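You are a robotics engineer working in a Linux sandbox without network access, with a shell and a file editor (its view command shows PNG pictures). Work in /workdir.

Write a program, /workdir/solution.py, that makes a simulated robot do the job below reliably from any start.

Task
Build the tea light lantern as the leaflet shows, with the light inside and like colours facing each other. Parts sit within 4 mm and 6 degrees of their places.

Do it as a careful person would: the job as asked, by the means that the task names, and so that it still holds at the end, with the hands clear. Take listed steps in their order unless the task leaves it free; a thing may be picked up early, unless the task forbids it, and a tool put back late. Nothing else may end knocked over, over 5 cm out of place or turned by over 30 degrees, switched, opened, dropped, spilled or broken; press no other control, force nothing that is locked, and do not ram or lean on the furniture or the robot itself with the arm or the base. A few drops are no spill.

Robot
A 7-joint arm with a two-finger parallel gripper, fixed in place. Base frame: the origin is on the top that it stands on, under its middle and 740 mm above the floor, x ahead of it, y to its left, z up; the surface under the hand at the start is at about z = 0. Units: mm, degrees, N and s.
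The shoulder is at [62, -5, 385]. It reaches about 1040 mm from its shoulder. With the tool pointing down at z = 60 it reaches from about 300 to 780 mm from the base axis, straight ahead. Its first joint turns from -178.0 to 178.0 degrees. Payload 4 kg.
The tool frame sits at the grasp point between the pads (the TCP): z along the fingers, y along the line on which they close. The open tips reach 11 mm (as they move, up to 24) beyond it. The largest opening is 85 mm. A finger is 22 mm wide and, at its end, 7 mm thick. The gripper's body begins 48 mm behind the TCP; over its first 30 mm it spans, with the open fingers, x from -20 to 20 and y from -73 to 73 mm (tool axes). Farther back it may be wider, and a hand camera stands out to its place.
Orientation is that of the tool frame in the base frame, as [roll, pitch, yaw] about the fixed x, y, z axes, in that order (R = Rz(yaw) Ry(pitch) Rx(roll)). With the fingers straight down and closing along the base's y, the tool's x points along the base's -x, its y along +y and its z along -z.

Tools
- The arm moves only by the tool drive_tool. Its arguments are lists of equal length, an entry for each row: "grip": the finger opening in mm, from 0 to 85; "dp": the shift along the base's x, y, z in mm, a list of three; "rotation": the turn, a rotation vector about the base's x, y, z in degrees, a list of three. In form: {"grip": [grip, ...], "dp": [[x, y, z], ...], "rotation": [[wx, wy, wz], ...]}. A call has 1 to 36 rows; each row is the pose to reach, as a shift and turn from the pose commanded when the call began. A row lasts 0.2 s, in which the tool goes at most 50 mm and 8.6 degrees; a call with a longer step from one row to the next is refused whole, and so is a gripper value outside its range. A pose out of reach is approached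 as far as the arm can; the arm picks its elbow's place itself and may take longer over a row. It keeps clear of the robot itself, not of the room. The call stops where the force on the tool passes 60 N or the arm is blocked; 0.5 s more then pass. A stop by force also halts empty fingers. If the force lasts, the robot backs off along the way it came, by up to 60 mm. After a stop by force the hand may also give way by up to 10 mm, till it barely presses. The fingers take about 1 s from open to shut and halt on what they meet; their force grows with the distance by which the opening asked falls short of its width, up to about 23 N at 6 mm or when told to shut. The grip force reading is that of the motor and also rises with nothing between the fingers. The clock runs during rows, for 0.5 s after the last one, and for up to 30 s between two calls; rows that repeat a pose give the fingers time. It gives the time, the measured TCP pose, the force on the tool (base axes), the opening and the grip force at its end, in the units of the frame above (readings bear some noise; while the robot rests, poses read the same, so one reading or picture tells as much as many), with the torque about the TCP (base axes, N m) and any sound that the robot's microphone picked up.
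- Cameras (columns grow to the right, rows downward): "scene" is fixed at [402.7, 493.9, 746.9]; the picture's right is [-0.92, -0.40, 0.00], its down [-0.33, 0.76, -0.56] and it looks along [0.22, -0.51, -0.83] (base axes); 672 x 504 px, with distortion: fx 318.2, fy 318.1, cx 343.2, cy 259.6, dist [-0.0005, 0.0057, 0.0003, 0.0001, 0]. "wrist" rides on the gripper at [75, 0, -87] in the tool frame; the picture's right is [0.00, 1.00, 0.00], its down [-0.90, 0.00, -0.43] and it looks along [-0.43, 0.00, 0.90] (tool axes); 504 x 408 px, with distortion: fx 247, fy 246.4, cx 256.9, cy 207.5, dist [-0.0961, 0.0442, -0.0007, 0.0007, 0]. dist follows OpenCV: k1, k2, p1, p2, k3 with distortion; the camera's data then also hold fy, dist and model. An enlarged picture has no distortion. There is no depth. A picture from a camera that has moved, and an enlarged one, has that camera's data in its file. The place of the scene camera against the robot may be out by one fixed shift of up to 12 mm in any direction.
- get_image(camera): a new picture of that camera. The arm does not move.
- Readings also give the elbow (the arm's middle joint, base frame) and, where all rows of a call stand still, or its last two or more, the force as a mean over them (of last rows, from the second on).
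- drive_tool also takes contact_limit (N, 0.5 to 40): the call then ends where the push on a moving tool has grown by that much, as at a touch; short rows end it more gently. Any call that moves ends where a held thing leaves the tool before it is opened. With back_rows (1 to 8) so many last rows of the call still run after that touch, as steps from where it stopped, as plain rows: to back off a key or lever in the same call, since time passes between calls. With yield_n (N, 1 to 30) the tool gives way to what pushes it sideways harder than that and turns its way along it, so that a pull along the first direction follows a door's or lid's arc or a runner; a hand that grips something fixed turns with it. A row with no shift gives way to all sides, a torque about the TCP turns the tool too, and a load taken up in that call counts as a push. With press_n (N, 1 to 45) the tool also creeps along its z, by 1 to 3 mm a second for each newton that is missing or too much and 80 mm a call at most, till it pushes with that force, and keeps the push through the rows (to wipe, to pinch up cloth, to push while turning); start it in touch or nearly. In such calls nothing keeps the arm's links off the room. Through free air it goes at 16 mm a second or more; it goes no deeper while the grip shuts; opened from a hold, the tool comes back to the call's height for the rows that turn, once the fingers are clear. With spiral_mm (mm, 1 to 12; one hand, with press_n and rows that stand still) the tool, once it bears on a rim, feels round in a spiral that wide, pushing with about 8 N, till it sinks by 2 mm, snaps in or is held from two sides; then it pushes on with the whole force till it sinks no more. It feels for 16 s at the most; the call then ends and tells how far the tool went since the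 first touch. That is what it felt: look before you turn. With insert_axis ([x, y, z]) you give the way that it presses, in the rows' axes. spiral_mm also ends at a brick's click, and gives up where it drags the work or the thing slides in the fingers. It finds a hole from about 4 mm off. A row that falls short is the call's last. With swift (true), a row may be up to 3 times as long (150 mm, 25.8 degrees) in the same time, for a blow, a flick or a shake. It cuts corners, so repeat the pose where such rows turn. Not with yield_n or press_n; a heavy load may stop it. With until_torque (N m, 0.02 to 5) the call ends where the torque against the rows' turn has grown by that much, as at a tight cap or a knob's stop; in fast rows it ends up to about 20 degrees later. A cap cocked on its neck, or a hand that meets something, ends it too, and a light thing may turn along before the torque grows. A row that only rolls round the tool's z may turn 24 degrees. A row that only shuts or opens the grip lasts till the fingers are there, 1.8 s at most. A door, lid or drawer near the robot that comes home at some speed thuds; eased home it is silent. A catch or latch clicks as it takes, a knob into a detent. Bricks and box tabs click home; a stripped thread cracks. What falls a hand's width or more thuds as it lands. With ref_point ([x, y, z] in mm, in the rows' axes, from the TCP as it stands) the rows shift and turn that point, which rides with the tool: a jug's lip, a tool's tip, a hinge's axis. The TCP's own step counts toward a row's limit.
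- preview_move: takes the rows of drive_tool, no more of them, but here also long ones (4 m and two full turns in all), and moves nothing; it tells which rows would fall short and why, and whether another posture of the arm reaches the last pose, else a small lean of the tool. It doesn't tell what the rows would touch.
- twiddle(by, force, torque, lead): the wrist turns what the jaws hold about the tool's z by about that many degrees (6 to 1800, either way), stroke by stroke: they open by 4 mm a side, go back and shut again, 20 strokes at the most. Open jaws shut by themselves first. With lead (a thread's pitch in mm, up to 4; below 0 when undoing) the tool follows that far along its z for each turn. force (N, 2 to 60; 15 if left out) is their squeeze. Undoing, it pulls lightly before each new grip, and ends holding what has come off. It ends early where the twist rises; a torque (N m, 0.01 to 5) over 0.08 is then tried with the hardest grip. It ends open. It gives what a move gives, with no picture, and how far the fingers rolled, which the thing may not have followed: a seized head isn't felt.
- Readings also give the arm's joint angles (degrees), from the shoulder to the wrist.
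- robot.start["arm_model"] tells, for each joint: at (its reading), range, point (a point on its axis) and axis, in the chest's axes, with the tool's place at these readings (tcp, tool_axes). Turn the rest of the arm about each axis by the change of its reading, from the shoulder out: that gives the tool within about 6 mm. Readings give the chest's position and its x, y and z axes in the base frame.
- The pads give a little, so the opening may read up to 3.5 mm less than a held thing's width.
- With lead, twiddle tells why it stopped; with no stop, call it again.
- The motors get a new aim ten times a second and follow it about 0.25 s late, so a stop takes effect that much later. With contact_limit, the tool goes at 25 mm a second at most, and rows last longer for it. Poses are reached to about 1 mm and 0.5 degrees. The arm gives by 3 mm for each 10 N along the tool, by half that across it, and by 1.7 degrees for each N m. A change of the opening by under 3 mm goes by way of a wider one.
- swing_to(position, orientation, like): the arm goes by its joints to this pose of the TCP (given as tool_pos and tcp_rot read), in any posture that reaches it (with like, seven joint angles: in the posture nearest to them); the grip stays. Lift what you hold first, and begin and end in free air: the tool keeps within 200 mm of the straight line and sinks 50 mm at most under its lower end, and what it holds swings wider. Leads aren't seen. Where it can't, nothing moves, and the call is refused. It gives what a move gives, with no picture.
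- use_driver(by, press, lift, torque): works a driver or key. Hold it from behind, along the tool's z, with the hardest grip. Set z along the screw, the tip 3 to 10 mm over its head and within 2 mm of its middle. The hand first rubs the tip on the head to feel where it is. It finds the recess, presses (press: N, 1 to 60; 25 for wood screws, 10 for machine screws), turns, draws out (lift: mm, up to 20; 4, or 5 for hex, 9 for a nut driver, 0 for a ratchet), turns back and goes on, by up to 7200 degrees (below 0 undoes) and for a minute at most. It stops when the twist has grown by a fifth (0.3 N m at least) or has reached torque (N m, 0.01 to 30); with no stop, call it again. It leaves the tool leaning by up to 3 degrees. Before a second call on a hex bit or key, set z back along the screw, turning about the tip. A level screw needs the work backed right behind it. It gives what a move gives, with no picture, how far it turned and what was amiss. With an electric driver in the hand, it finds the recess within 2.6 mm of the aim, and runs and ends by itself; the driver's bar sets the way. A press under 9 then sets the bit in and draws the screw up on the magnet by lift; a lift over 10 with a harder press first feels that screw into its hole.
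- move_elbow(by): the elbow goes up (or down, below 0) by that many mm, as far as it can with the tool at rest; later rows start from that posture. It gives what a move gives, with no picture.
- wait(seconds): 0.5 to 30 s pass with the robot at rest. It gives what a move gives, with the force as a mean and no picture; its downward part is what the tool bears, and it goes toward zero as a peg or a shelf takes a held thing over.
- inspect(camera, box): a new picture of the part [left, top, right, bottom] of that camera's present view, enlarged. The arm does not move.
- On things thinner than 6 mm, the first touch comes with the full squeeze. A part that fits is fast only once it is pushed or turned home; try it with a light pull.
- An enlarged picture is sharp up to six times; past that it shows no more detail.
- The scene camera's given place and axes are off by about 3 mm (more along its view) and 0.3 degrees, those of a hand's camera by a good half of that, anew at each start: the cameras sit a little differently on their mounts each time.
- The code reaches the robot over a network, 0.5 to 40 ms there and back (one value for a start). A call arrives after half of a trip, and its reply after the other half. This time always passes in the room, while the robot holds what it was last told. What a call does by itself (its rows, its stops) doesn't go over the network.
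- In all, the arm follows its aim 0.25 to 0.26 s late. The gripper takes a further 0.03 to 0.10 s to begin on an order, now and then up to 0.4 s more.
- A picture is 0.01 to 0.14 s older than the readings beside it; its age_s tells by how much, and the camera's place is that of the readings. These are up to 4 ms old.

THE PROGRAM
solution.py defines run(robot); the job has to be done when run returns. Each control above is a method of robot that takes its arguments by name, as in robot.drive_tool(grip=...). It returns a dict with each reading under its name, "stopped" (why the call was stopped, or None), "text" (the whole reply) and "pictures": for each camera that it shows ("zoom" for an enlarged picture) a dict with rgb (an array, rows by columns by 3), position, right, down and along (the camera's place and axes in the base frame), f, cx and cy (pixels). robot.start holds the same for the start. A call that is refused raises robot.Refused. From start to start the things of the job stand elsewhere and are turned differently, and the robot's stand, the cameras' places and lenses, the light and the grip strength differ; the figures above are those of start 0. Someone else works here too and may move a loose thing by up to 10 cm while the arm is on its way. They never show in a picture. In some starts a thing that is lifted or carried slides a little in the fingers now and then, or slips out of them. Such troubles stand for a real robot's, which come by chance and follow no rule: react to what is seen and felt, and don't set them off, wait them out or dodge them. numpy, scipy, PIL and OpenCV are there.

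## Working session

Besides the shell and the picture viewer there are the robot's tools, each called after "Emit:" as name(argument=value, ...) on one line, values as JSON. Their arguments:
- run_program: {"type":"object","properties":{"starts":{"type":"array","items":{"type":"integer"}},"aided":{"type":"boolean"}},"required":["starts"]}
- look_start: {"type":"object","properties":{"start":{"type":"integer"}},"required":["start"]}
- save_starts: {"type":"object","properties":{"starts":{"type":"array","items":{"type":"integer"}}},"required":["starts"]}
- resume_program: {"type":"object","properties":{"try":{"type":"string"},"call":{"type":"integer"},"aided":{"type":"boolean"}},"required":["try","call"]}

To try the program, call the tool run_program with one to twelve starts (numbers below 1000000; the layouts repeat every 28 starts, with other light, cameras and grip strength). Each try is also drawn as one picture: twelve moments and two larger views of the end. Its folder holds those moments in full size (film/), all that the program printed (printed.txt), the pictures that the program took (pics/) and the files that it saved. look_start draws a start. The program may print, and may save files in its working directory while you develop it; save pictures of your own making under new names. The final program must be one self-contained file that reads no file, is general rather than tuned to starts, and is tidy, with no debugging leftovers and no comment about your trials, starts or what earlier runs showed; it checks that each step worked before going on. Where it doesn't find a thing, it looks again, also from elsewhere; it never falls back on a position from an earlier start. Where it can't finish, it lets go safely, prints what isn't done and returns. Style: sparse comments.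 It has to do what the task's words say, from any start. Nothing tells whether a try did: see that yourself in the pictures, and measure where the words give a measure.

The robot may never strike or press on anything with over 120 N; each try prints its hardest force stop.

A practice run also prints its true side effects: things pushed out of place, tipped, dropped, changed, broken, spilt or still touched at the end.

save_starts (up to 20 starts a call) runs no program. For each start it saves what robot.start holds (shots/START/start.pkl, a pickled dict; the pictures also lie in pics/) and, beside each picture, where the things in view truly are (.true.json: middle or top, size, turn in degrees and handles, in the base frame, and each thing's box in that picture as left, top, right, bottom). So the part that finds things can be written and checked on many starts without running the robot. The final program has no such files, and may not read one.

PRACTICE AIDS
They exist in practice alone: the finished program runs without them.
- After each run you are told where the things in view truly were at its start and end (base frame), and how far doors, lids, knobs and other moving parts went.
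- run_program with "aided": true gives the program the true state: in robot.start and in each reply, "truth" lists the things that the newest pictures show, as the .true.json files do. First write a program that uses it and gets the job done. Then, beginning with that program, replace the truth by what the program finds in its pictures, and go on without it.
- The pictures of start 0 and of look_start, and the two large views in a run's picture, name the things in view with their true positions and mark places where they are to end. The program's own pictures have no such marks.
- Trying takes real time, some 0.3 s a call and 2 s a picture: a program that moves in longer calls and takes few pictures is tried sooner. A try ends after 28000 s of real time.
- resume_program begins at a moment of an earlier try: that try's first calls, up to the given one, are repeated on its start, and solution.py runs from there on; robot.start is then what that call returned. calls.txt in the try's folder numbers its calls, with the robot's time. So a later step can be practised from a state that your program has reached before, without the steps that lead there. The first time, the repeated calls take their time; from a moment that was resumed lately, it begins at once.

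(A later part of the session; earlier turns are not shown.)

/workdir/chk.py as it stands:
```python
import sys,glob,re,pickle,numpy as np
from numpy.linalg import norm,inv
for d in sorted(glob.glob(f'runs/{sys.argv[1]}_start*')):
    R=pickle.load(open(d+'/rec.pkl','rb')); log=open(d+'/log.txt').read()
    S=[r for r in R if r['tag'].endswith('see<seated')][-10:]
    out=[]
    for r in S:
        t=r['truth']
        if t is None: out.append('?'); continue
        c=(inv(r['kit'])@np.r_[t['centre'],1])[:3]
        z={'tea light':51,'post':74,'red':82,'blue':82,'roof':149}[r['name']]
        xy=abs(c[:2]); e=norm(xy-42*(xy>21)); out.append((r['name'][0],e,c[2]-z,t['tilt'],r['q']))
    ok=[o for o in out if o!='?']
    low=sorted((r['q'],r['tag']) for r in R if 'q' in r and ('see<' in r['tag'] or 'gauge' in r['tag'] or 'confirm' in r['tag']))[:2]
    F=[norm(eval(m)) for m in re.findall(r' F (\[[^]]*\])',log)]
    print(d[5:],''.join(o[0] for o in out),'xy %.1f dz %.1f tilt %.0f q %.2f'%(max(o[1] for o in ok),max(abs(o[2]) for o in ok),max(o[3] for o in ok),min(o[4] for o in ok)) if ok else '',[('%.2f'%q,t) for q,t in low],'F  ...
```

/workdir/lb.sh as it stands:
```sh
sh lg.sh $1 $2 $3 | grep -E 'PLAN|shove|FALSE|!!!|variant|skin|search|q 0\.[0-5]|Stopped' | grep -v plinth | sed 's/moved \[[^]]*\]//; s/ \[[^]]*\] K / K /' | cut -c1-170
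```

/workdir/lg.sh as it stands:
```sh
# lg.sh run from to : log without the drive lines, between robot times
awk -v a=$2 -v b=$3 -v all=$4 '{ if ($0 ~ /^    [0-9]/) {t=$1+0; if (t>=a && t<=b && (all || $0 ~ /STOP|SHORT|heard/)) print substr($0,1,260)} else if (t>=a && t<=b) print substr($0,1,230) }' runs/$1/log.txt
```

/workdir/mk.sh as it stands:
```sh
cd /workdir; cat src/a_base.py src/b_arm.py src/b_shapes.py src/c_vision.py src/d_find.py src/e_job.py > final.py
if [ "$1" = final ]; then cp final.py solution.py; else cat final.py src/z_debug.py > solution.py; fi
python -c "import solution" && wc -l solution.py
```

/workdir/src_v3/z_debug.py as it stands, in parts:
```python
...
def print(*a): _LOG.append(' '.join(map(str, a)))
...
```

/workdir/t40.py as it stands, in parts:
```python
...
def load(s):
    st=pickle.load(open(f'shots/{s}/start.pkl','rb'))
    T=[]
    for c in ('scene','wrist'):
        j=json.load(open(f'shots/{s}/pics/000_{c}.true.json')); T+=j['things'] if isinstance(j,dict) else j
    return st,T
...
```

Emit:
run_program(starts=[200,233,238,241,257,260,261,279,281,250,210,276], aided=true)

```text
start 200: the program ran to its end; ended at 414 s after 324 calls; force stops 0; side effects: none; picture: runs/032_start200/film.png
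truly, at the start (base frame, mm): battery tea light middle [767.0, 83.0, 27.0], turned 171.0 degrees; grooved lantern post middle [675.0, 215.0, 70.0], turned 0.0 degrees; grooved lantern post middle [728.0, 215.0, 70.0], turned 0.0 degrees; grooved lantern post middle [781.0, 215.0, 70.0], turned 0.0 degrees; grooved lantern post middle [834.0, 215.0, 70.0], turned 0.0 degrees; red window panel middle [425.0, 220.0, 58.0], turned -90.0 degrees; blue window panel middle [375.0, 220.0, 58.0], turned -90.0 degrees; red window panel middle [325.0, 220.0, 58.0], turned -90.0 degrees; blue window panel middle [275.0, 220.0, 58.0], turned -90.0 degrees; stepped lantern roof middle [365.0, 85.0, 33.0], turned -180.0 degrees; lantern leaflet middle [535.0, -108.0, 133.0], turned -180.0 degrees; black project board middle [550.0, 160.0, 15.0], turned -180.0 degrees; marble lantern plinth middle [550.0, 185.0, 23.0], turned -180.0 degrees
truly, at the end (base frame, mm): grooved lantern post middle [509.0, 227.0, 74.0], turned -90.0 degrees; grooved lantern post middle [593.0, 228.0, 74.0], turned 180.0 degrees; grooved lantern post middle [509.0, 143.0, 74.0], turned 0.0 degrees; grooved lantern post middle [593.0, 144.0, 74.0], turned 90.0 degrees; blue window panel middle [509.0, 185.0, 82.0], turned -90.0 degrees; red window panel middle [550.0, 227.0, 82.0], turned -180.0 degrees; stepped lantern roof middle [552.0, 185.0, 149.0], turned 180.0 degrees; marble lantern plinth middle [551.0, 186.0, 23.0], turned -180.0 degrees; black project board middle [550.0, 160.0, 15.0], turned 180.0 degrees; lantern leaflet middle [535.0, -108.0, 133.0], turned -180.0 degrees
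The lantern is built. FALSE:

start 233: the program ran to its end; ended at 432 s after 316 calls; force stops 0; side effects: none; picture: runs/032_start233/film.png
truly, at the start (base frame, mm): battery tea light middle [573.0, 360.0, 25.0], turned -68.0 degrees; grooved lantern post middle [675.0, 265.0, 70.0], turned 0.0 degrees; grooved lantern post middle [728.0, 265.0, 70.0], turned 0.0 degrees; grooved lantern post middle [781.0, 265.0, 70.0], turned 0.0 degrees; grooved lantern post middle [834.0, 265.0, 70.0], turned 0.0 degrees; red window panel middle [425.0, 270.0, 58.0], turned -90.0 degrees; blue window panel middle [375.0, 270.0, 58.0], turned -90.0 degrees; red window panel middle [325.0, 270.0, 58.0], turned -90.0 degrees; blue window panel middle [275.0, 270.0, 58.0], turned -90.0 degrees; stepped lantern roof middle [319.0, 150.0, 33.0], turned 9.0 degrees; marble lantern plinth middle [550.0, 235.0, 23.0], turned -180.0 degrees; black project board middle [550.0, 210.0, 15.0], turned -180.0 degrees
truly, at the end (base frame, mm): grooved lantern post middle [509.0, 278.0, 74.0], turned -89.0 degrees; grooved lantern post middle [592.0, 278.0, 74.0], turned 180.0 degrees; grooved lantern post middle [509.0, 193.0, 74.0], turned 0.0 degrees; blue window panel middle [509.0, 235.0, 82.0], turned -90.0 degrees; red window panel middle [550.0, 278.0, 82.0], turned -180.0 degrees; stepped lantern roof middle [551.0, 237.0, 149.0], turned 0.0 degrees; marble lantern plinth middle [551.0, 236.0, 23.0], turned 180.0 degrees; black project board middle [550.0, 210.0, 15.0], turned 180.0 degrees; lantern leaflet middle [629.0, -61.0, 133.0], turned 179.0 degrees
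The lantern is built. FALSE:

start 238: the program ran to its end; ended at 445 s after 309 calls; force stops 0; side effects: none; picture: runs/032_start238/film.png
truly, at the start (base frame, mm): battery tea light middle [547.0, 359.0, 27.0], turned 19.0 degrees; grooved lantern post middle [375.0, 235.0, 70.0], turned 180.0 degrees; grooved lantern post middle [322.0, 235.0, 70.0], turned 180.0 degrees; grooved lantern post middle [269.0, 235.0, 70.0], turned 180.0 degrees; grooved lantern post middle [216.0, 235.0, 70.0], turned 180.0 degrees; red window panel middle [625.0, 230.0, 58.0], turned 90.0 degrees; blue window panel middle [675.0, 230.0, 58.0], turned 90.0 degrees; red window panel middle [725.0, 230.0, 58.0], turned 90.0 degrees; blue window panel middle [775.0, 230.0, 58.0], turned 90.0 degrees; stepped lantern roof middle [747.0, 363.0, 33.0], turned -87.0 degrees; marble lantern plinth middle [500.0, 265.0, 23.0], turned 0.0 degrees; black project board middle [500.0, 290.0, 15.0], turned 0.0 degrees
truly, at the end (base frame, mm): grooved lantern post middle [542.0, 222.0, 74.0], turned 89.0 degrees; grooved lantern post middle [458.0, 223.0, 74.0], turned -1.0 degrees; red window panel middle [500.0, 223.0, 82.0], turned 0.0 degrees; stepped lantern roof middle [501.0, 264.0, 149.0], turned -91.0 degrees; marble lantern plinth middle [500.0, 265.0, 23.0], turned 0.0 degrees; black project board middle [500.0, 290.0, 15.0], turned 0.0 degrees; lantern leaflet middle [498.0, 550.0, 133.0], turned -2.0 degrees
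The lantern is built. FALSE:

start 241: the program ran to its end; ended at 454 s after 353 calls; force stops 0; side effects: none; picture: runs/032_start241/film.png
truly, at the start (base frame, mm): battery tea light middle [567.0, -10.0, 27.0], turned 3.0 degrees; grooved lantern post middle [725.0, 115.0, 70.0], turned 0.0 degrees; grooved lantern post middle [778.0, 115.0, 70.0], turned 0.0 degrees; grooved lantern post middle [831.0, 115.0, 70.0], turned 0.0 degrees; grooved lantern post middle [884.0, 115.0, 70.0], turned 0.0 degrees; red window panel middle [475.0, 120.0, 58.0], turned -90.0 degrees; blue window panel middle [425.0, 120.0, 58.0], turned -90.0 degrees; red window panel middle [375.0, 120.0, 58.0], turned -90.0 degrees; blue window panel middle [325.0, 120.0, 58.0], turned -90.0 degrees; stepped lantern roof middle [340.0, -23.0, 33.0], turned 99.0 degrees; lantern leaflet middle [600.0, -210.0, 133.0], turned 180.0 degrees
truly, at the end (base frame, mm): grooved lantern post middle [641.0, 127.0, 74.0], turned 180.0 degrees; grooved lantern post middle [557.0, 127.0, 74.0], turned -90.0 degrees; grooved lantern post middle [558.0, 43.0, 74.0], turned 0.0 degrees; grooved lantern post middle [642.0, 43.0, 74.0], turned 90.0 degrees; red window panel middle [599.0, 127.0, 82.0], turned -180.0 degrees; blue window panel middle [557.0, 84.0, 82.0], turned -90.0 degrees; stepped lantern roof middle [600.0, 86.0, 149.0], turned 90.0 degrees; marble lantern plinth middle [600.0, 85.0, 23.0], turned -180.0 degrees; black project board middle [600.0, 60.0, 15.0], turned -180.0 degrees; lantern leaflet middle [600.0, -210.0, 133.0], turned 180.0 degrees
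The lantern is built. FALSE: descend/

start 257: the program ran to its end; ended at 392 s after 301 calls; force stops 0; side effects: none; picture: runs/032_start257/film.png
truly, at the start (base frame, mm): battery tea light middle [172.0, -704.0, 27.0], turned -4.0 degrees; grooved lantern post middle [265.0, -625.0, 70.0], turned -90.0 degrees; grooved lantern post middle [265.0, -678.0, 70.0], turned -90.0 degrees; grooved lantern post middle [265.0, -731.0, 70.0], turned -90.0 degrees; grooved lantern post middle [265.0, -784.0, 70.0], turned -90.0 degrees; red window panel middle [270.0, -375.0, 58.0], turned 180.0 degrees; blue window panel middle [270.0, -325.0, 58.0], turned 180.0 degrees; red window panel middle [270.0, -275.0, 58.0], turned 180.0 degrees; blue window panel middle [270.0, -225.0, 58.0], turned 180.0 degrees; stepped lantern roof middle [142.0, -264.0, 33.0], turned -94.0 degrees; lantern leaflet middle [-53.0, -479.0, 133.0], turned 93.0 degrees
truly, at the end (base frame, mm): grooved lantern post middle [277.0, -458.0, 74.0], turned -180.0 degrees; grooved lantern post middle [277.0, -543.0, 74.0], turned 90.0 degrees; grooved lantern post middle [193.0, -542.0, 74.0], turned 0.0 degrees; red window panel middle [277.0, -500.0, 82.0], turned 90.0 degrees; stepped lantern roof middle [235.0, -500.0, 149.0], turned -90.0 degrees; marble lantern plinth middle [235.0, -500.0, 23.0], turned 90.0 degrees; black project board middle [210.0, -500.0, 15.0], turned 90.0 degrees; lantern leaflet middle [-53.0, -479.0, 133.0], turned 93.0 degrees
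The lantern is built. FALSE:

start 260: the program ran to its end; ended at 414 s after 323 calls; force stops 0; side effects: none; picture: runs/032_start260/film.png
truly, at the start (base frame, mm): battery tea light middle [31.0, -418.0, 27.0], turned -25.0 degrees; grooved lantern post middle [215.0, -575.0, 70.0], turned -90.0 degrees; grooved lantern post middle [215.0, -628.0, 70.0], turned -90.0 degrees; grooved lantern post middle [215.0, -681.0, 70.0], turned -90.0 degrees; grooved lantern post middle [215.0, -734.0, 70.0], turned -90.0 degrees; red window panel middle [220.0, -325.0, 58.0], turned 180.0 degrees; blue window panel middle [220.0, -275.0, 58.0], turned 180.0 degrees; red window panel middle [220.0, -225.0, 58.0], turned 180.0 degrees; blue window panel middle [220.0, -175.0, 58.0], turned 180.0 degrees; stepped lantern roof middle [87.0, -230.0, 33.0], turned -33.0 degrees; lantern leaflet middle [-111.0, -434.0, 133.0], turned 91.0 degrees; black project board middle [160.0, -450.0, 15.0], turned 90.0 degrees; marble lantern plinth middle [185.0, -450.0, 23.0], turned 90.0 degrees
truly, at the end (base frame, mm): grooved lantern post middle [227.0, -408.0, 74.0], turned 180.0 degrees; grooved lantern post middle [227.0, -492.0, 74.0], turned 90.0 degrees; grooved lantern post middle [143.0, -492.0, 74.0], turned 0.0 degrees; red window panel middle [227.0, -450.0, 82.0], turned 90.0 degrees; stepped lantern roof middle [184.0, -450.0, 149.0], turned 0.0 degrees; marble lantern plinth middle [185.0, -450.0, 23.0], turned 90.0 degrees; black project board middle [160.0, -450.0, 15.0], turned 90.0 degrees; lantern leaflet middle [-111.0, -434.0, 133.0], turned 91.0 degrees
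The lantern is built. FALSE:

start 261: the program ran to its end; ended at 433 s after 321 calls; force stops 0; side effects: none; picture: runs/032_start261/film.png
truly, at the start (base frame, mm): battery tea light middle [573.0, 360.0, 25.0], turned -68.0 degrees; grooved lantern post middle [675.0, 265.0, 70.0], turned 0.0 degrees; grooved lantern post middle [728.0, 265.0, 70.0], turned 0.0 degrees; grooved lantern post middle [781.0, 265.0, 70.0], turned 0.0 degrees; grooved lantern post middle [834.0, 265.0, 70.0], turned 0.0 degrees; red window panel middle [425.0, 270.0, 58.0], turned -90.0 degrees; blue window panel middle [375.0, 270.0, 58.0], turned -90.0 degrees; red window panel middle [325.0, 270.0, 58.0], turned -90.0 degrees; blue window panel middle [275.0, 270.0, 58.0], turned -90.0 degrees; stepped lantern roof middle [319.0, 150.0, 33.0], turned 9.0 degrees; marble lantern plinth middle [550.0, 235.0, 23.0], turned -180.0 degrees; black project board middle [550.0, 210.0, 15.0], turned -180.0 degrees
truly, at the end (base frame, mm): grooved lantern post middle [508.0, 277.0, 74.0], turned -90.0 degrees; grooved lantern post middle [592.0, 277.0, 74.0], turned 180.0 degrees; grooved lantern post middle [508.0, 193.0, 74.0], turned 0.0 degrees; red window panel middle [549.0, 277.0, 82.0], turned -180.0 degrees; blue window panel middle [508.0, 236.0, 82.0], turned -90.0 degrees; stepped lantern roof middle [550.0, 234.0, 149.0], turned 0.0 degrees; marble lantern plinth middle [550.0, 235.0, 23.0], turned -180.0 degrees; black project board middle [550.0, 210.0, 15.0], turned 180.0 degrees; lantern leaflet middle [629.0, -61.0, 133.0], turned 179.0 degrees
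The lantern is built. FALSE:

start 279: the program ran to its end; ended at 450 s after 345 calls; force stops 0; side effects: none; picture: runs/032_start279/film.png
truly, at the start (base frame, mm): battery tea light middle [762.0, 147.0, 27.0], turned -24.0 degrees; grooved lantern post middle [675.0, 215.0, 70.0], turned 0.0 degrees; grooved lantern post middle [728.0, 215.0, 70.0], turned 0.0 degrees; grooved lantern post middle [781.0, 215.0, 70.0], turned 0.0 degrees; grooved lantern post middle [834.0, 215.0, 70.0], turned 0.0 degrees; red window panel middle [425.0, 220.0, 58.0], turned -90.0 degrees; blue window panel middle [375.0, 220.0, 58.0], turned -90.0 degrees; red window panel middle [325.0, 220.0, 58.0], turned -90.0 degrees; blue window panel middle [275.0, 220.0, 58.0], turned -90.0 degrees; stepped lantern roof middle [365.0, 85.0, 33.0], turned -180.0 degrees; lantern leaflet middle [565.0, -103.0, 133.0], turned -179.0 degrees; black project board middle [550.0, 160.0, 15.0], turned -180.0 degrees; marble lantern plinth middle [550.0, 185.0, 23.0], turned -180.0 degrees
truly, at the end (base frame, mm): grooved lantern post middle [508.0, 227.0, 74.0], turned -90.0 degrees; grooved lantern post middle [592.0, 227.0, 74.0], turned 180.0 degrees; grooved lantern post middle [508.0, 143.0, 74.0], turned -1.0 degrees; grooved lantern post middle [592.0, 143.0, 74.0], turned 89.0 degrees; red window panel middle [550.0, 227.0, 82.0], turned 179.0 degrees; blue window panel middle [509.0, 185.0, 82.0], turned -90.0 degrees; stepped lantern roof middle [550.0, 185.0, 149.0], turned 180.0 degrees; marble lantern plinth middle [550.0, 185.0, 23.0], turned 180.0 degrees; black project board middle [550.0, 160.0, 15.0], turned 180.0 degrees; lantern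 leaflet middle [565.0, -103.0, 133.0], turned -179.0 degrees
The lantern is built. FALSE: take/red panel

start 281: the program ran to its end; ended at 410 s after 303 calls; force stops 0; side effects: none; picture: runs/032_start281/film.png
truly, at the start (base frame, mm): battery tea light middle [764.0, 170.0, 27.0], turned -100.0 degrees; grooved lantern post middle [675.0, 215.0, 70.0], turned 0.0 degrees; grooved lantern post middle [728.0, 215.0, 70.0], turned 0.0 degrees; grooved lantern post middle [781.0, 215.0, 70.0], turned 0.0 degrees; grooved lantern post middle [834.0, 215.0, 70.0], turned 0.0 degrees; red window panel middle [425.0, 220.0, 58.0], turned -90.0 degrees; blue window panel middle [375.0, 220.0, 58.0], turned -90.0 degrees; red window panel middle [325.0, 220.0, 58.0], turned -90.0 degrees; blue window panel middle [275.0, 220.0, 58.0], turned -90.0 degrees; stepped lantern roof middle [365.0, 85.0, 33.0], turned -180.0 degrees; marble lantern plinth middle [550.0, 185.0, 23.0], turned -180.0 degrees; black project board middle [550.0, 160.0, 15.0], turned -180.0 degrees
truly, at the end (base frame, mm): grooved lantern post middle [508.0, 227.0, 74.0], turned -88.0 degrees; grooved lantern post middle [592.0, 228.0, 74.0], turned -180.0 degrees; grooved lantern post middle [508.0, 143.0, 74.0], turned 0.0 degrees; grooved lantern post middle [592.0, 143.0, 74.0], turned 90.0 degrees; red window panel middle [550.0, 228.0, 82.0], turned -180.0 degrees; blue window panel middle [509.0, 186.0, 82.0], turned -90.0 degrees; stepped lantern roof middle [550.0, 186.0, 149.0], turned -180.0 degrees; marble lantern plinth middle [550.0, 185.0, 23.0], turned -180.0 degrees; black project board middle [550.0, 160.0, 15.0], turned -180.0 degrees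; lantern leaflet middle [625.0, -112.0, 133.0], turned 178.0 degrees
The lantern is built. FALSE:

start 250: the program ran to its end; ended at 456 s after 344 calls; force stops 0; side effects: none; picture: runs/032_start250/film.png
truly, at the start (base frame, mm): battery tea light middle [394.0, 166.0, 27.0], turned 73.0 degrees; grooved lantern post middle [375.0, 235.0, 70.0], turned 180.0 degrees; grooved lantern post middle [322.0, 235.0, 70.0], turned 180.0 degrees; grooved lantern post middle [269.0, 235.0, 70.0], turned 180.0 degrees; grooved lantern post middle [216.0, 235.0, 70.0], turned 180.0 degrees; red window panel middle [625.0, 230.0, 58.0], turned 90.0 degrees; blue window panel middle [675.0, 230.0, 58.0], turned 90.0 degrees; red window panel middle [725.0, 230.0, 58.0], turned 90.0 degrees; blue window panel middle [775.0, 230.0, 58.0], turned 90.0 degrees; stepped lantern roof middle [699.0, 340.0, 33.0], turned -90.0 degrees
truly, at the end (base frame, mm): grooved lantern post middle [542.0, 223.0, 74.0], turned 90.0 degrees; grooved lantern post middle [459.0, 222.0, 74.0], turned 0.0 degrees; red window panel middle [500.0, 222.0, 82.0], turned 1.0 degrees; stepped lantern roof middle [500.0, 265.0, 149.0], turned -89.0 degrees; marble lantern plinth middle [500.0, 265.0, 23.0], turned 0.0 degrees; black project board middle [500.0, 290.0, 15.0], turned 0.0 degrees; lantern leaflet middle [504.0, 556.0, 133.0], turned 0.0 degrees
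The lantern is built. FALSE:

start 210: the program ran to its end; ended at 465 s after 352 calls; force stops 0; side effects: none; picture: runs/032_start210/film.png
truly, at the start (base frame, mm): battery tea light middle [547.0, 359.0, 27.0], turned 19.0 degrees; grooved lantern post middle [375.0, 235.0, 70.0], turned 180.0 degrees; grooved lantern post middle [322.0, 235.0, 70.0], turned 180.0 degrees; grooved lantern post middle [269.0, 235.0, 70.0], turned 180.0 degrees; grooved lantern post middle [216.0, 235.0, 70.0], turned 180.0 degrees; red window panel middle [625.0, 230.0, 58.0], turned 90.0 degrees; blue window panel middle [675.0, 230.0, 58.0], turned 90.0 degrees; red window panel middle [725.0, 230.0, 58.0], turned 90.0 degrees; blue window panel middle [775.0, 230.0, 58.0], turned 90.0 degrees; stepped lantern roof middle [747.0, 363.0, 33.0], turned -87.0 degrees; lantern leaflet middle [498.0, 550.0, 133.0], turned -2.0 degrees; marble lantern plinth middle [500.0, 265.0, 23.0], turned 0.0 degrees; black project board middle [500.0, 290.0, 15.0], turned 0.0 degrees
truly, at the end (base frame, mm): grooved lantern post middle [542.0, 222.0, 74.0], turned 90.0 degrees; grooved lantern post middle [458.0, 223.0, 74.0], turned 0.0 degrees; red window panel middle [500.0, 222.0, 82.0], turned -1.0 degrees; stepped lantern roof middle [500.0, 265.0, 149.0], turned -90.0 degrees; marble lantern plinth middle [500.0, 264.0, 23.0], turned 0.0 degrees; black project board middle [500.0, 290.0, 15.0], turned 0.0 degrees; lantern leaflet middle [498.0, 550.0, 133.0], turned -2.0 degrees
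The lantern is built. FALSE:

start 276: the program ran to its end; ended at 476 s after 335 calls; force stops 0; side effects: none; picture: runs/032_start276/film.png
truly, at the start (base frame, mm): battery tea light middle [165.0, 286.0, 23.0], turned 5.0 degrees; grooved lantern post middle [375.0, 235.0, 70.0], turned 180.0 degrees; grooved lantern post middle [322.0, 235.0, 70.0], turned 180.0 degrees; grooved lantern post middle [269.0, 235.0, 70.0], turned 180.0 degrees; grooved lantern post middle [216.0, 235.0, 70.0], turned 180.0 degrees; red window panel middle [625.0, 230.0, 58.0], turned 90.0 degrees; blue window panel middle [675.0, 230.0, 58.0], turned 90.0 degrees; red window panel middle [725.0, 230.0, 58.0], turned 90.0 degrees; blue window panel middle [775.0, 230.0, 58.0], turned 90.0 degrees; stepped lantern roof middle [693.0, 346.0, 33.0], turned -92.0 degrees; marble lantern plinth middle [500.0, 265.0, 23.0], turned 0.0 degrees; black project board middle [500.0, 290.0, 15.0], turned 0.0 degrees; lantern leaflet middle [487.0, 556.0, 133.0], turned 1.0 degrees
truly, at the end (base frame, mm): grooved lantern post middle [459.0, 307.0, 74.0], turned -90.0 degrees; grooved lantern post middle [543.0, 222.0, 74.0], turned 90.0 degrees; grooved lantern post middle [459.0, 222.0, 74.0], turned 0.0 degrees; red window panel middle [501.0, 223.0, 82.0], turned 0.0 degrees; blue window panel middle [459.0, 264.0, 82.0], turned -90.0 degrees; stepped lantern roof middle [502.0, 264.0, 149.0], turned -90.0 degrees; marble lantern plinth middle [501.0, 264.0, 23.0], turned 0.0 degrees; black project board middle [500.0, 290.0, 15.0], turned 0.0 degrees; lantern leaflet middle [487.0, 556.0, 133.0], turned 1.0 degrees
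The lantern is built. FALSE:
```

```bash
cd /workdir; python chk.py 032; ls pics v data | head -60; ls runs | head -12; ls runs/00[1-4]*/pics | head -60
```

```text
032_start200 tpppprbrbr xy 1.9 dz 0.2 tilt 0 q 0.88 [('0.77', 'tea light gauge<lower'), ('0.88', 'post see<seated')] F 6 hops 10 heard 0
032_start210 tpppprbrbr xy 2.3 dz 0.1 tilt 0 q 0.77 [('0.74', 'tea light gauge<lower'), ('0.75', 'post gauge<carry')] F 5 hops 10 heard 0
032_start233 tpppprbrbr xy 2.0 dz 0.0 tilt 0 q 0.83 [('0.77', 'post see<descend'), ('0.78', 'post gauge<carry')] F 4 hops 10 heard 0
032_start238 tpppprbrbr xy 2.1 dz 0.1 tilt 0 q 0.57 [('0.57', 'red see<seated'), ('0.78', 'tea light gauge<lower')] F 5 hops 10 heard 0
032_start241 tpppprbrbr xy 1.6 dz 0.0 tilt 0 q 0.83 [('0.16', 'tea light see<descend'), ('0.21', 'tea light see<approach')] F 6 hops 10 heard 0
032_start250 tpppprbrbr xy 1.9 dz 0.3 tilt 0 q 0.61 [('0.61', 'red see<seated'), ('0.65', 'tea light gauge<lower')] F 5 hops 10 heard 0
032_start257 tpppprbrbr xy 1.4 dz 0.2 tilt 0 q 0.88 [('0.79', 'post see<descend'), ('0.83', 'post gauge<take')] F 5 hops 10 heard 0
032_start260 tpppprbrbr xy 1.7 dz 0.3 tilt 0 q 0.85 [('0.78', 'post see<descend'), ('0.82', 'tea light gauge<lower')] F 6 hops 10 heard 0
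032_start261 tpppprbrbr xy 1.5 dz 0.4 tilt 0 q 0.88 [('0.00', 'tea light see<<genexpr>'), ('0.01', 'tea light see<<genexpr>')] F 6 hops 10 heard 0
032_start276 tpppprbrbr xy 1.9 dz 0.2 tilt 0 q 0.82 [('0.58', 'tea light gauge<lower'), ('0.63', 'tea light gauge<lower')] F 6 hops 10 heard 0
032_start279 tpppprbrbr xy 1.1 dz 0.0 tilt 0 q 0.89 [('0.61', 'tea light gauge<lower'), ('0.73', 'post gauge<take')] F 6 hops 11 heard 0
032_start281 tpppprbrbr xy 1.9 dz 0.1 tilt 0 q 0.85 [('0.43', 'tea light gauge<lower'), ('0.44', 'tea light gauge<lower')] F 5 hops 10 heard 0
data:

pics:

v:
a.png
b.png
m.png
m0.jpg
m1.jpg
m2.jpg
o0.txt
o1.txt
poses.pkl
q_A_0.pkl
q_A_1.pkl
q_B_0.pkl
q_B_1.pkl
q_old_0.pkl
q_old_1.pkl
skin.pkl
t6.txt
002_start1
004_start1
005_start1
006_start1
007_start4
008_start0
008_start15
008_start17
008_start27
008_start8
008_start9
009_start1ls: cannot access 'runs/00[1-4]*/pics': No such file or directory
```

```bash
cd /workdir; ls runs/002_start1/pics runs/004_start1/pics | head -70; sh lb.sh 032_start238 0 600 | tail -8; sh lb.sh 032_start261 0 100
```

```text
# PLAN 23 std [ 0.  0. 79.] lean 5>5 goal [ 0. 42. 81.] [0. 0. 1.] entry 100
# PLAN 3 std [ 0.  0. 79.] lean 0>0 goal [-42.   0.  81.] [0. 0. 1.] entry 100
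# PLAN 61 std [ 0.  0. 79.] lean 25>25 goal [42. -0. 81.] [0. 0. 1.] entry 100
  @90 387.5 red see<seated q 0.57 K [ 1. 43. 81.] yaw 179.2 tilt 1.7  ERR [-0.84 -1.32 -0.49] 0.0 0
# search red panel 387.5 call 272
  @91 398.1 red skin72 q 0.40 K [-0. 42. 82.] yaw 179.7 tilt 1.7  ERR [0.5  0.15 0.26] 0.0 0
  @92 398.1 red variant q 1.00 K [ 0. 42. 81.] yaw 179.8 tilt 0.2  ERR [ 0.2   0.07 -1.06] 0.0 0
# PLAN 10 std [-1. -1. 58.] lean 15>15 goal [ -0.   1. 149.] [ 0. -0.  1.] entry 8
# search roof 31.4 call 25
# search tea light 33.7 call 28
  @2 38.2 tea light see<<genexpr> q 0.50 K [ 23. 126.  25.] yaw -0.0 tilt 2.8  ERR [-0.39  0.96  0.91] -68.0 24
  @3 38.2 tea light see<<genexpr> q 0.01 K [-339. -173.   22.] yaw -0.0 tilt 2.0  ERR [-362.6  -297.5    -3.05] -68.0 24
  @4 38.2 tea light see<<genexpr> q 0.00 K [-371. -170.   23.] yaw 0.0 tilt 0.0  ERR [-394.46 -294.95   -2.  ] -68.0 24
  @6 57.5 tea light variant q 0.97 K [ 23. 124.  25.] yaw -0.0 tilt 24.1  ERR [-0.53 -0.47  0.1 ] -68.0 24
  @7 57.5 tea light variant q 0.97 K [ 23. 124.  25.] yaw 0.0 tilt 24.2  ERR [-0.53 -0.47  0.09] -68.0 24
# PLAN 6 std [-0. -0. 30.] lean 21>5 goal [ 0.  0. 51.] [0. 0. 1.] entry 6ls: cannot access 'runs/002_start1/pics': No such file or directory
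ls: cannot access 'runs/004_start1/pics': No such file or directory
```

```bash
cd /workdir; ls runs/002_start1 runs/004_start1; df -h /workdir | tail -1; du -sh runs; cat > /tmp/leaf.py <<'E'
import cv2,numpy as np
def run(robot):
    p=robot.inspect(camera='scene',box=[120,150,280,270])['pictures']['zoom']
    cv2.imwrite('leaf.png',p['rgb'][:,:,::-1])
E
python - <<'E'
import cv2,glob,numpy as np
im=cv2.imread('shots/279/pics/000_wrist.png'); im2=cv2.imread('shots/219/pics/000_scene.png')
print(im.shape,im2.shape)
E
ls v/*.jpg; ls runs/032_start238/pics | wc -l
```

```text
runs/002_start1:

runs/004_start1:
calls.txt
film.png
printed.txt
solution.py
/dev/vda        252G  8.9G   73G  11% /
7.2G	runs
(408, 504, 3) (504, 672, 3)
v/m0.jpg
v/m1.jpg
v/m2.jpg
218
```

```bash
cd /workdir; python - <<'E'
import json
for s in (219,247,252,266,280,222,220,224):
    j=json.load(open(f'shots/{s}/pics/000_scene.true.json'))['things']
    print(s,[t['box'] for t in j if 'leaflet' in t['name']])
E
```

```text
219 []
247 []
252 []
266 [[356, 176, 497, 281]]
280 []
222 [[69, 425, 410, 523]]
220 [[292, 227, 414, 317]]
224 [[170, 258, 299, 363]]
```

```bash
cd /workdir; cat > solution.py <<'E'
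import cv2
def run(robot):
    p=robot.inspect(camera='scene',box=[352,172,500,284])['pictures']['zoom']
    cv2.imwrite('leaf.png',cv2.resize(p['rgb'][:,:,::-1],None,fx=1.6,fy=1.6,interpolation=cv2.INTER_CUBIC))
E
```

```text
(no output)
```

Emit:
run_program(starts=[266], aided=true)

```text
start 266: the program ran to its end; ended at 0 s after 1 calls; force stops 0; side effects: none; picture: runs/033_start266/film.png
truly, at the start (base frame, mm): battery tea light middle [547.0, 359.0, 27.0], turned 19.0 degrees; grooved lantern post middle [375.0, 235.0, 70.0], turned -180.0 degrees; grooved lantern post middle [322.0, 235.0, 70.0], turned -180.0 degrees; grooved lantern post middle [269.0, 235.0, 70.0], turned -180.0 degrees; grooved lantern post middle [216.0, 235.0, 70.0], turned -180.0 degrees; red window panel middle [625.0, 230.0, 58.0], turned 90.0 degrees; blue window panel middle [675.0, 230.0, 58.0], turned 90.0 degrees; red window panel middle [725.0, 230.0, 58.0], turned 90.0 degrees; blue window panel middle [775.0, 230.0, 58.0], turned 90.0 degrees; stepped lantern roof middle [747.0, 363.0, 33.0], turned -87.0 degrees; marble lantern plinth middle [500.0, 265.0, 23.0], turned 0.0 degrees; black project board middle [500.0, 290.0, 15.0], turned 0.0 degrees; lantern leaflet middle [498.0, 550.0, 133.0], turned -2.0 degrees
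truly, at the end (base frame, mm): battery tea light middle [547.0, 359.0, 27.0], turned 19.0 degrees; grooved lantern post middle [375.0, 235.0, 70.0], turned -180.0 degrees; grooved lantern post middle [322.0, 235.0, 70.0], turned -180.0 degrees; grooved lantern post middle [269.0, 235.0, 70.0], turned -180.0 degrees; grooved lantern post middle [216.0, 235.0, 70.0], turned -180.0 degrees; red window panel middle [625.0, 230.0, 58.0], turned 90.0 degrees; blue window panel middle [675.0, 230.0, 58.0], turned 90.0 degrees; red window panel middle [725.0, 230.0, 58.0], turned 90.0 degrees; blue window panel middle [775.0, 230.0, 58.0], turned 90.0 degrees; stepped lantern roof middle [747.0, 363.0, 33.0], turned -87.0 degrees; marble lantern plinth middle [500.0, 265.0, 23.0], turned 0.0 degrees; black project board middle [500.0, 290.0, 15.0], turned 0.0 degrees; lantern leaflet middle [498.0, 550.0, 133.0], turned -2.0 degrees
```

```bash
cd /workdir; sh mk.sh
```

```text
1686 solution.py
```

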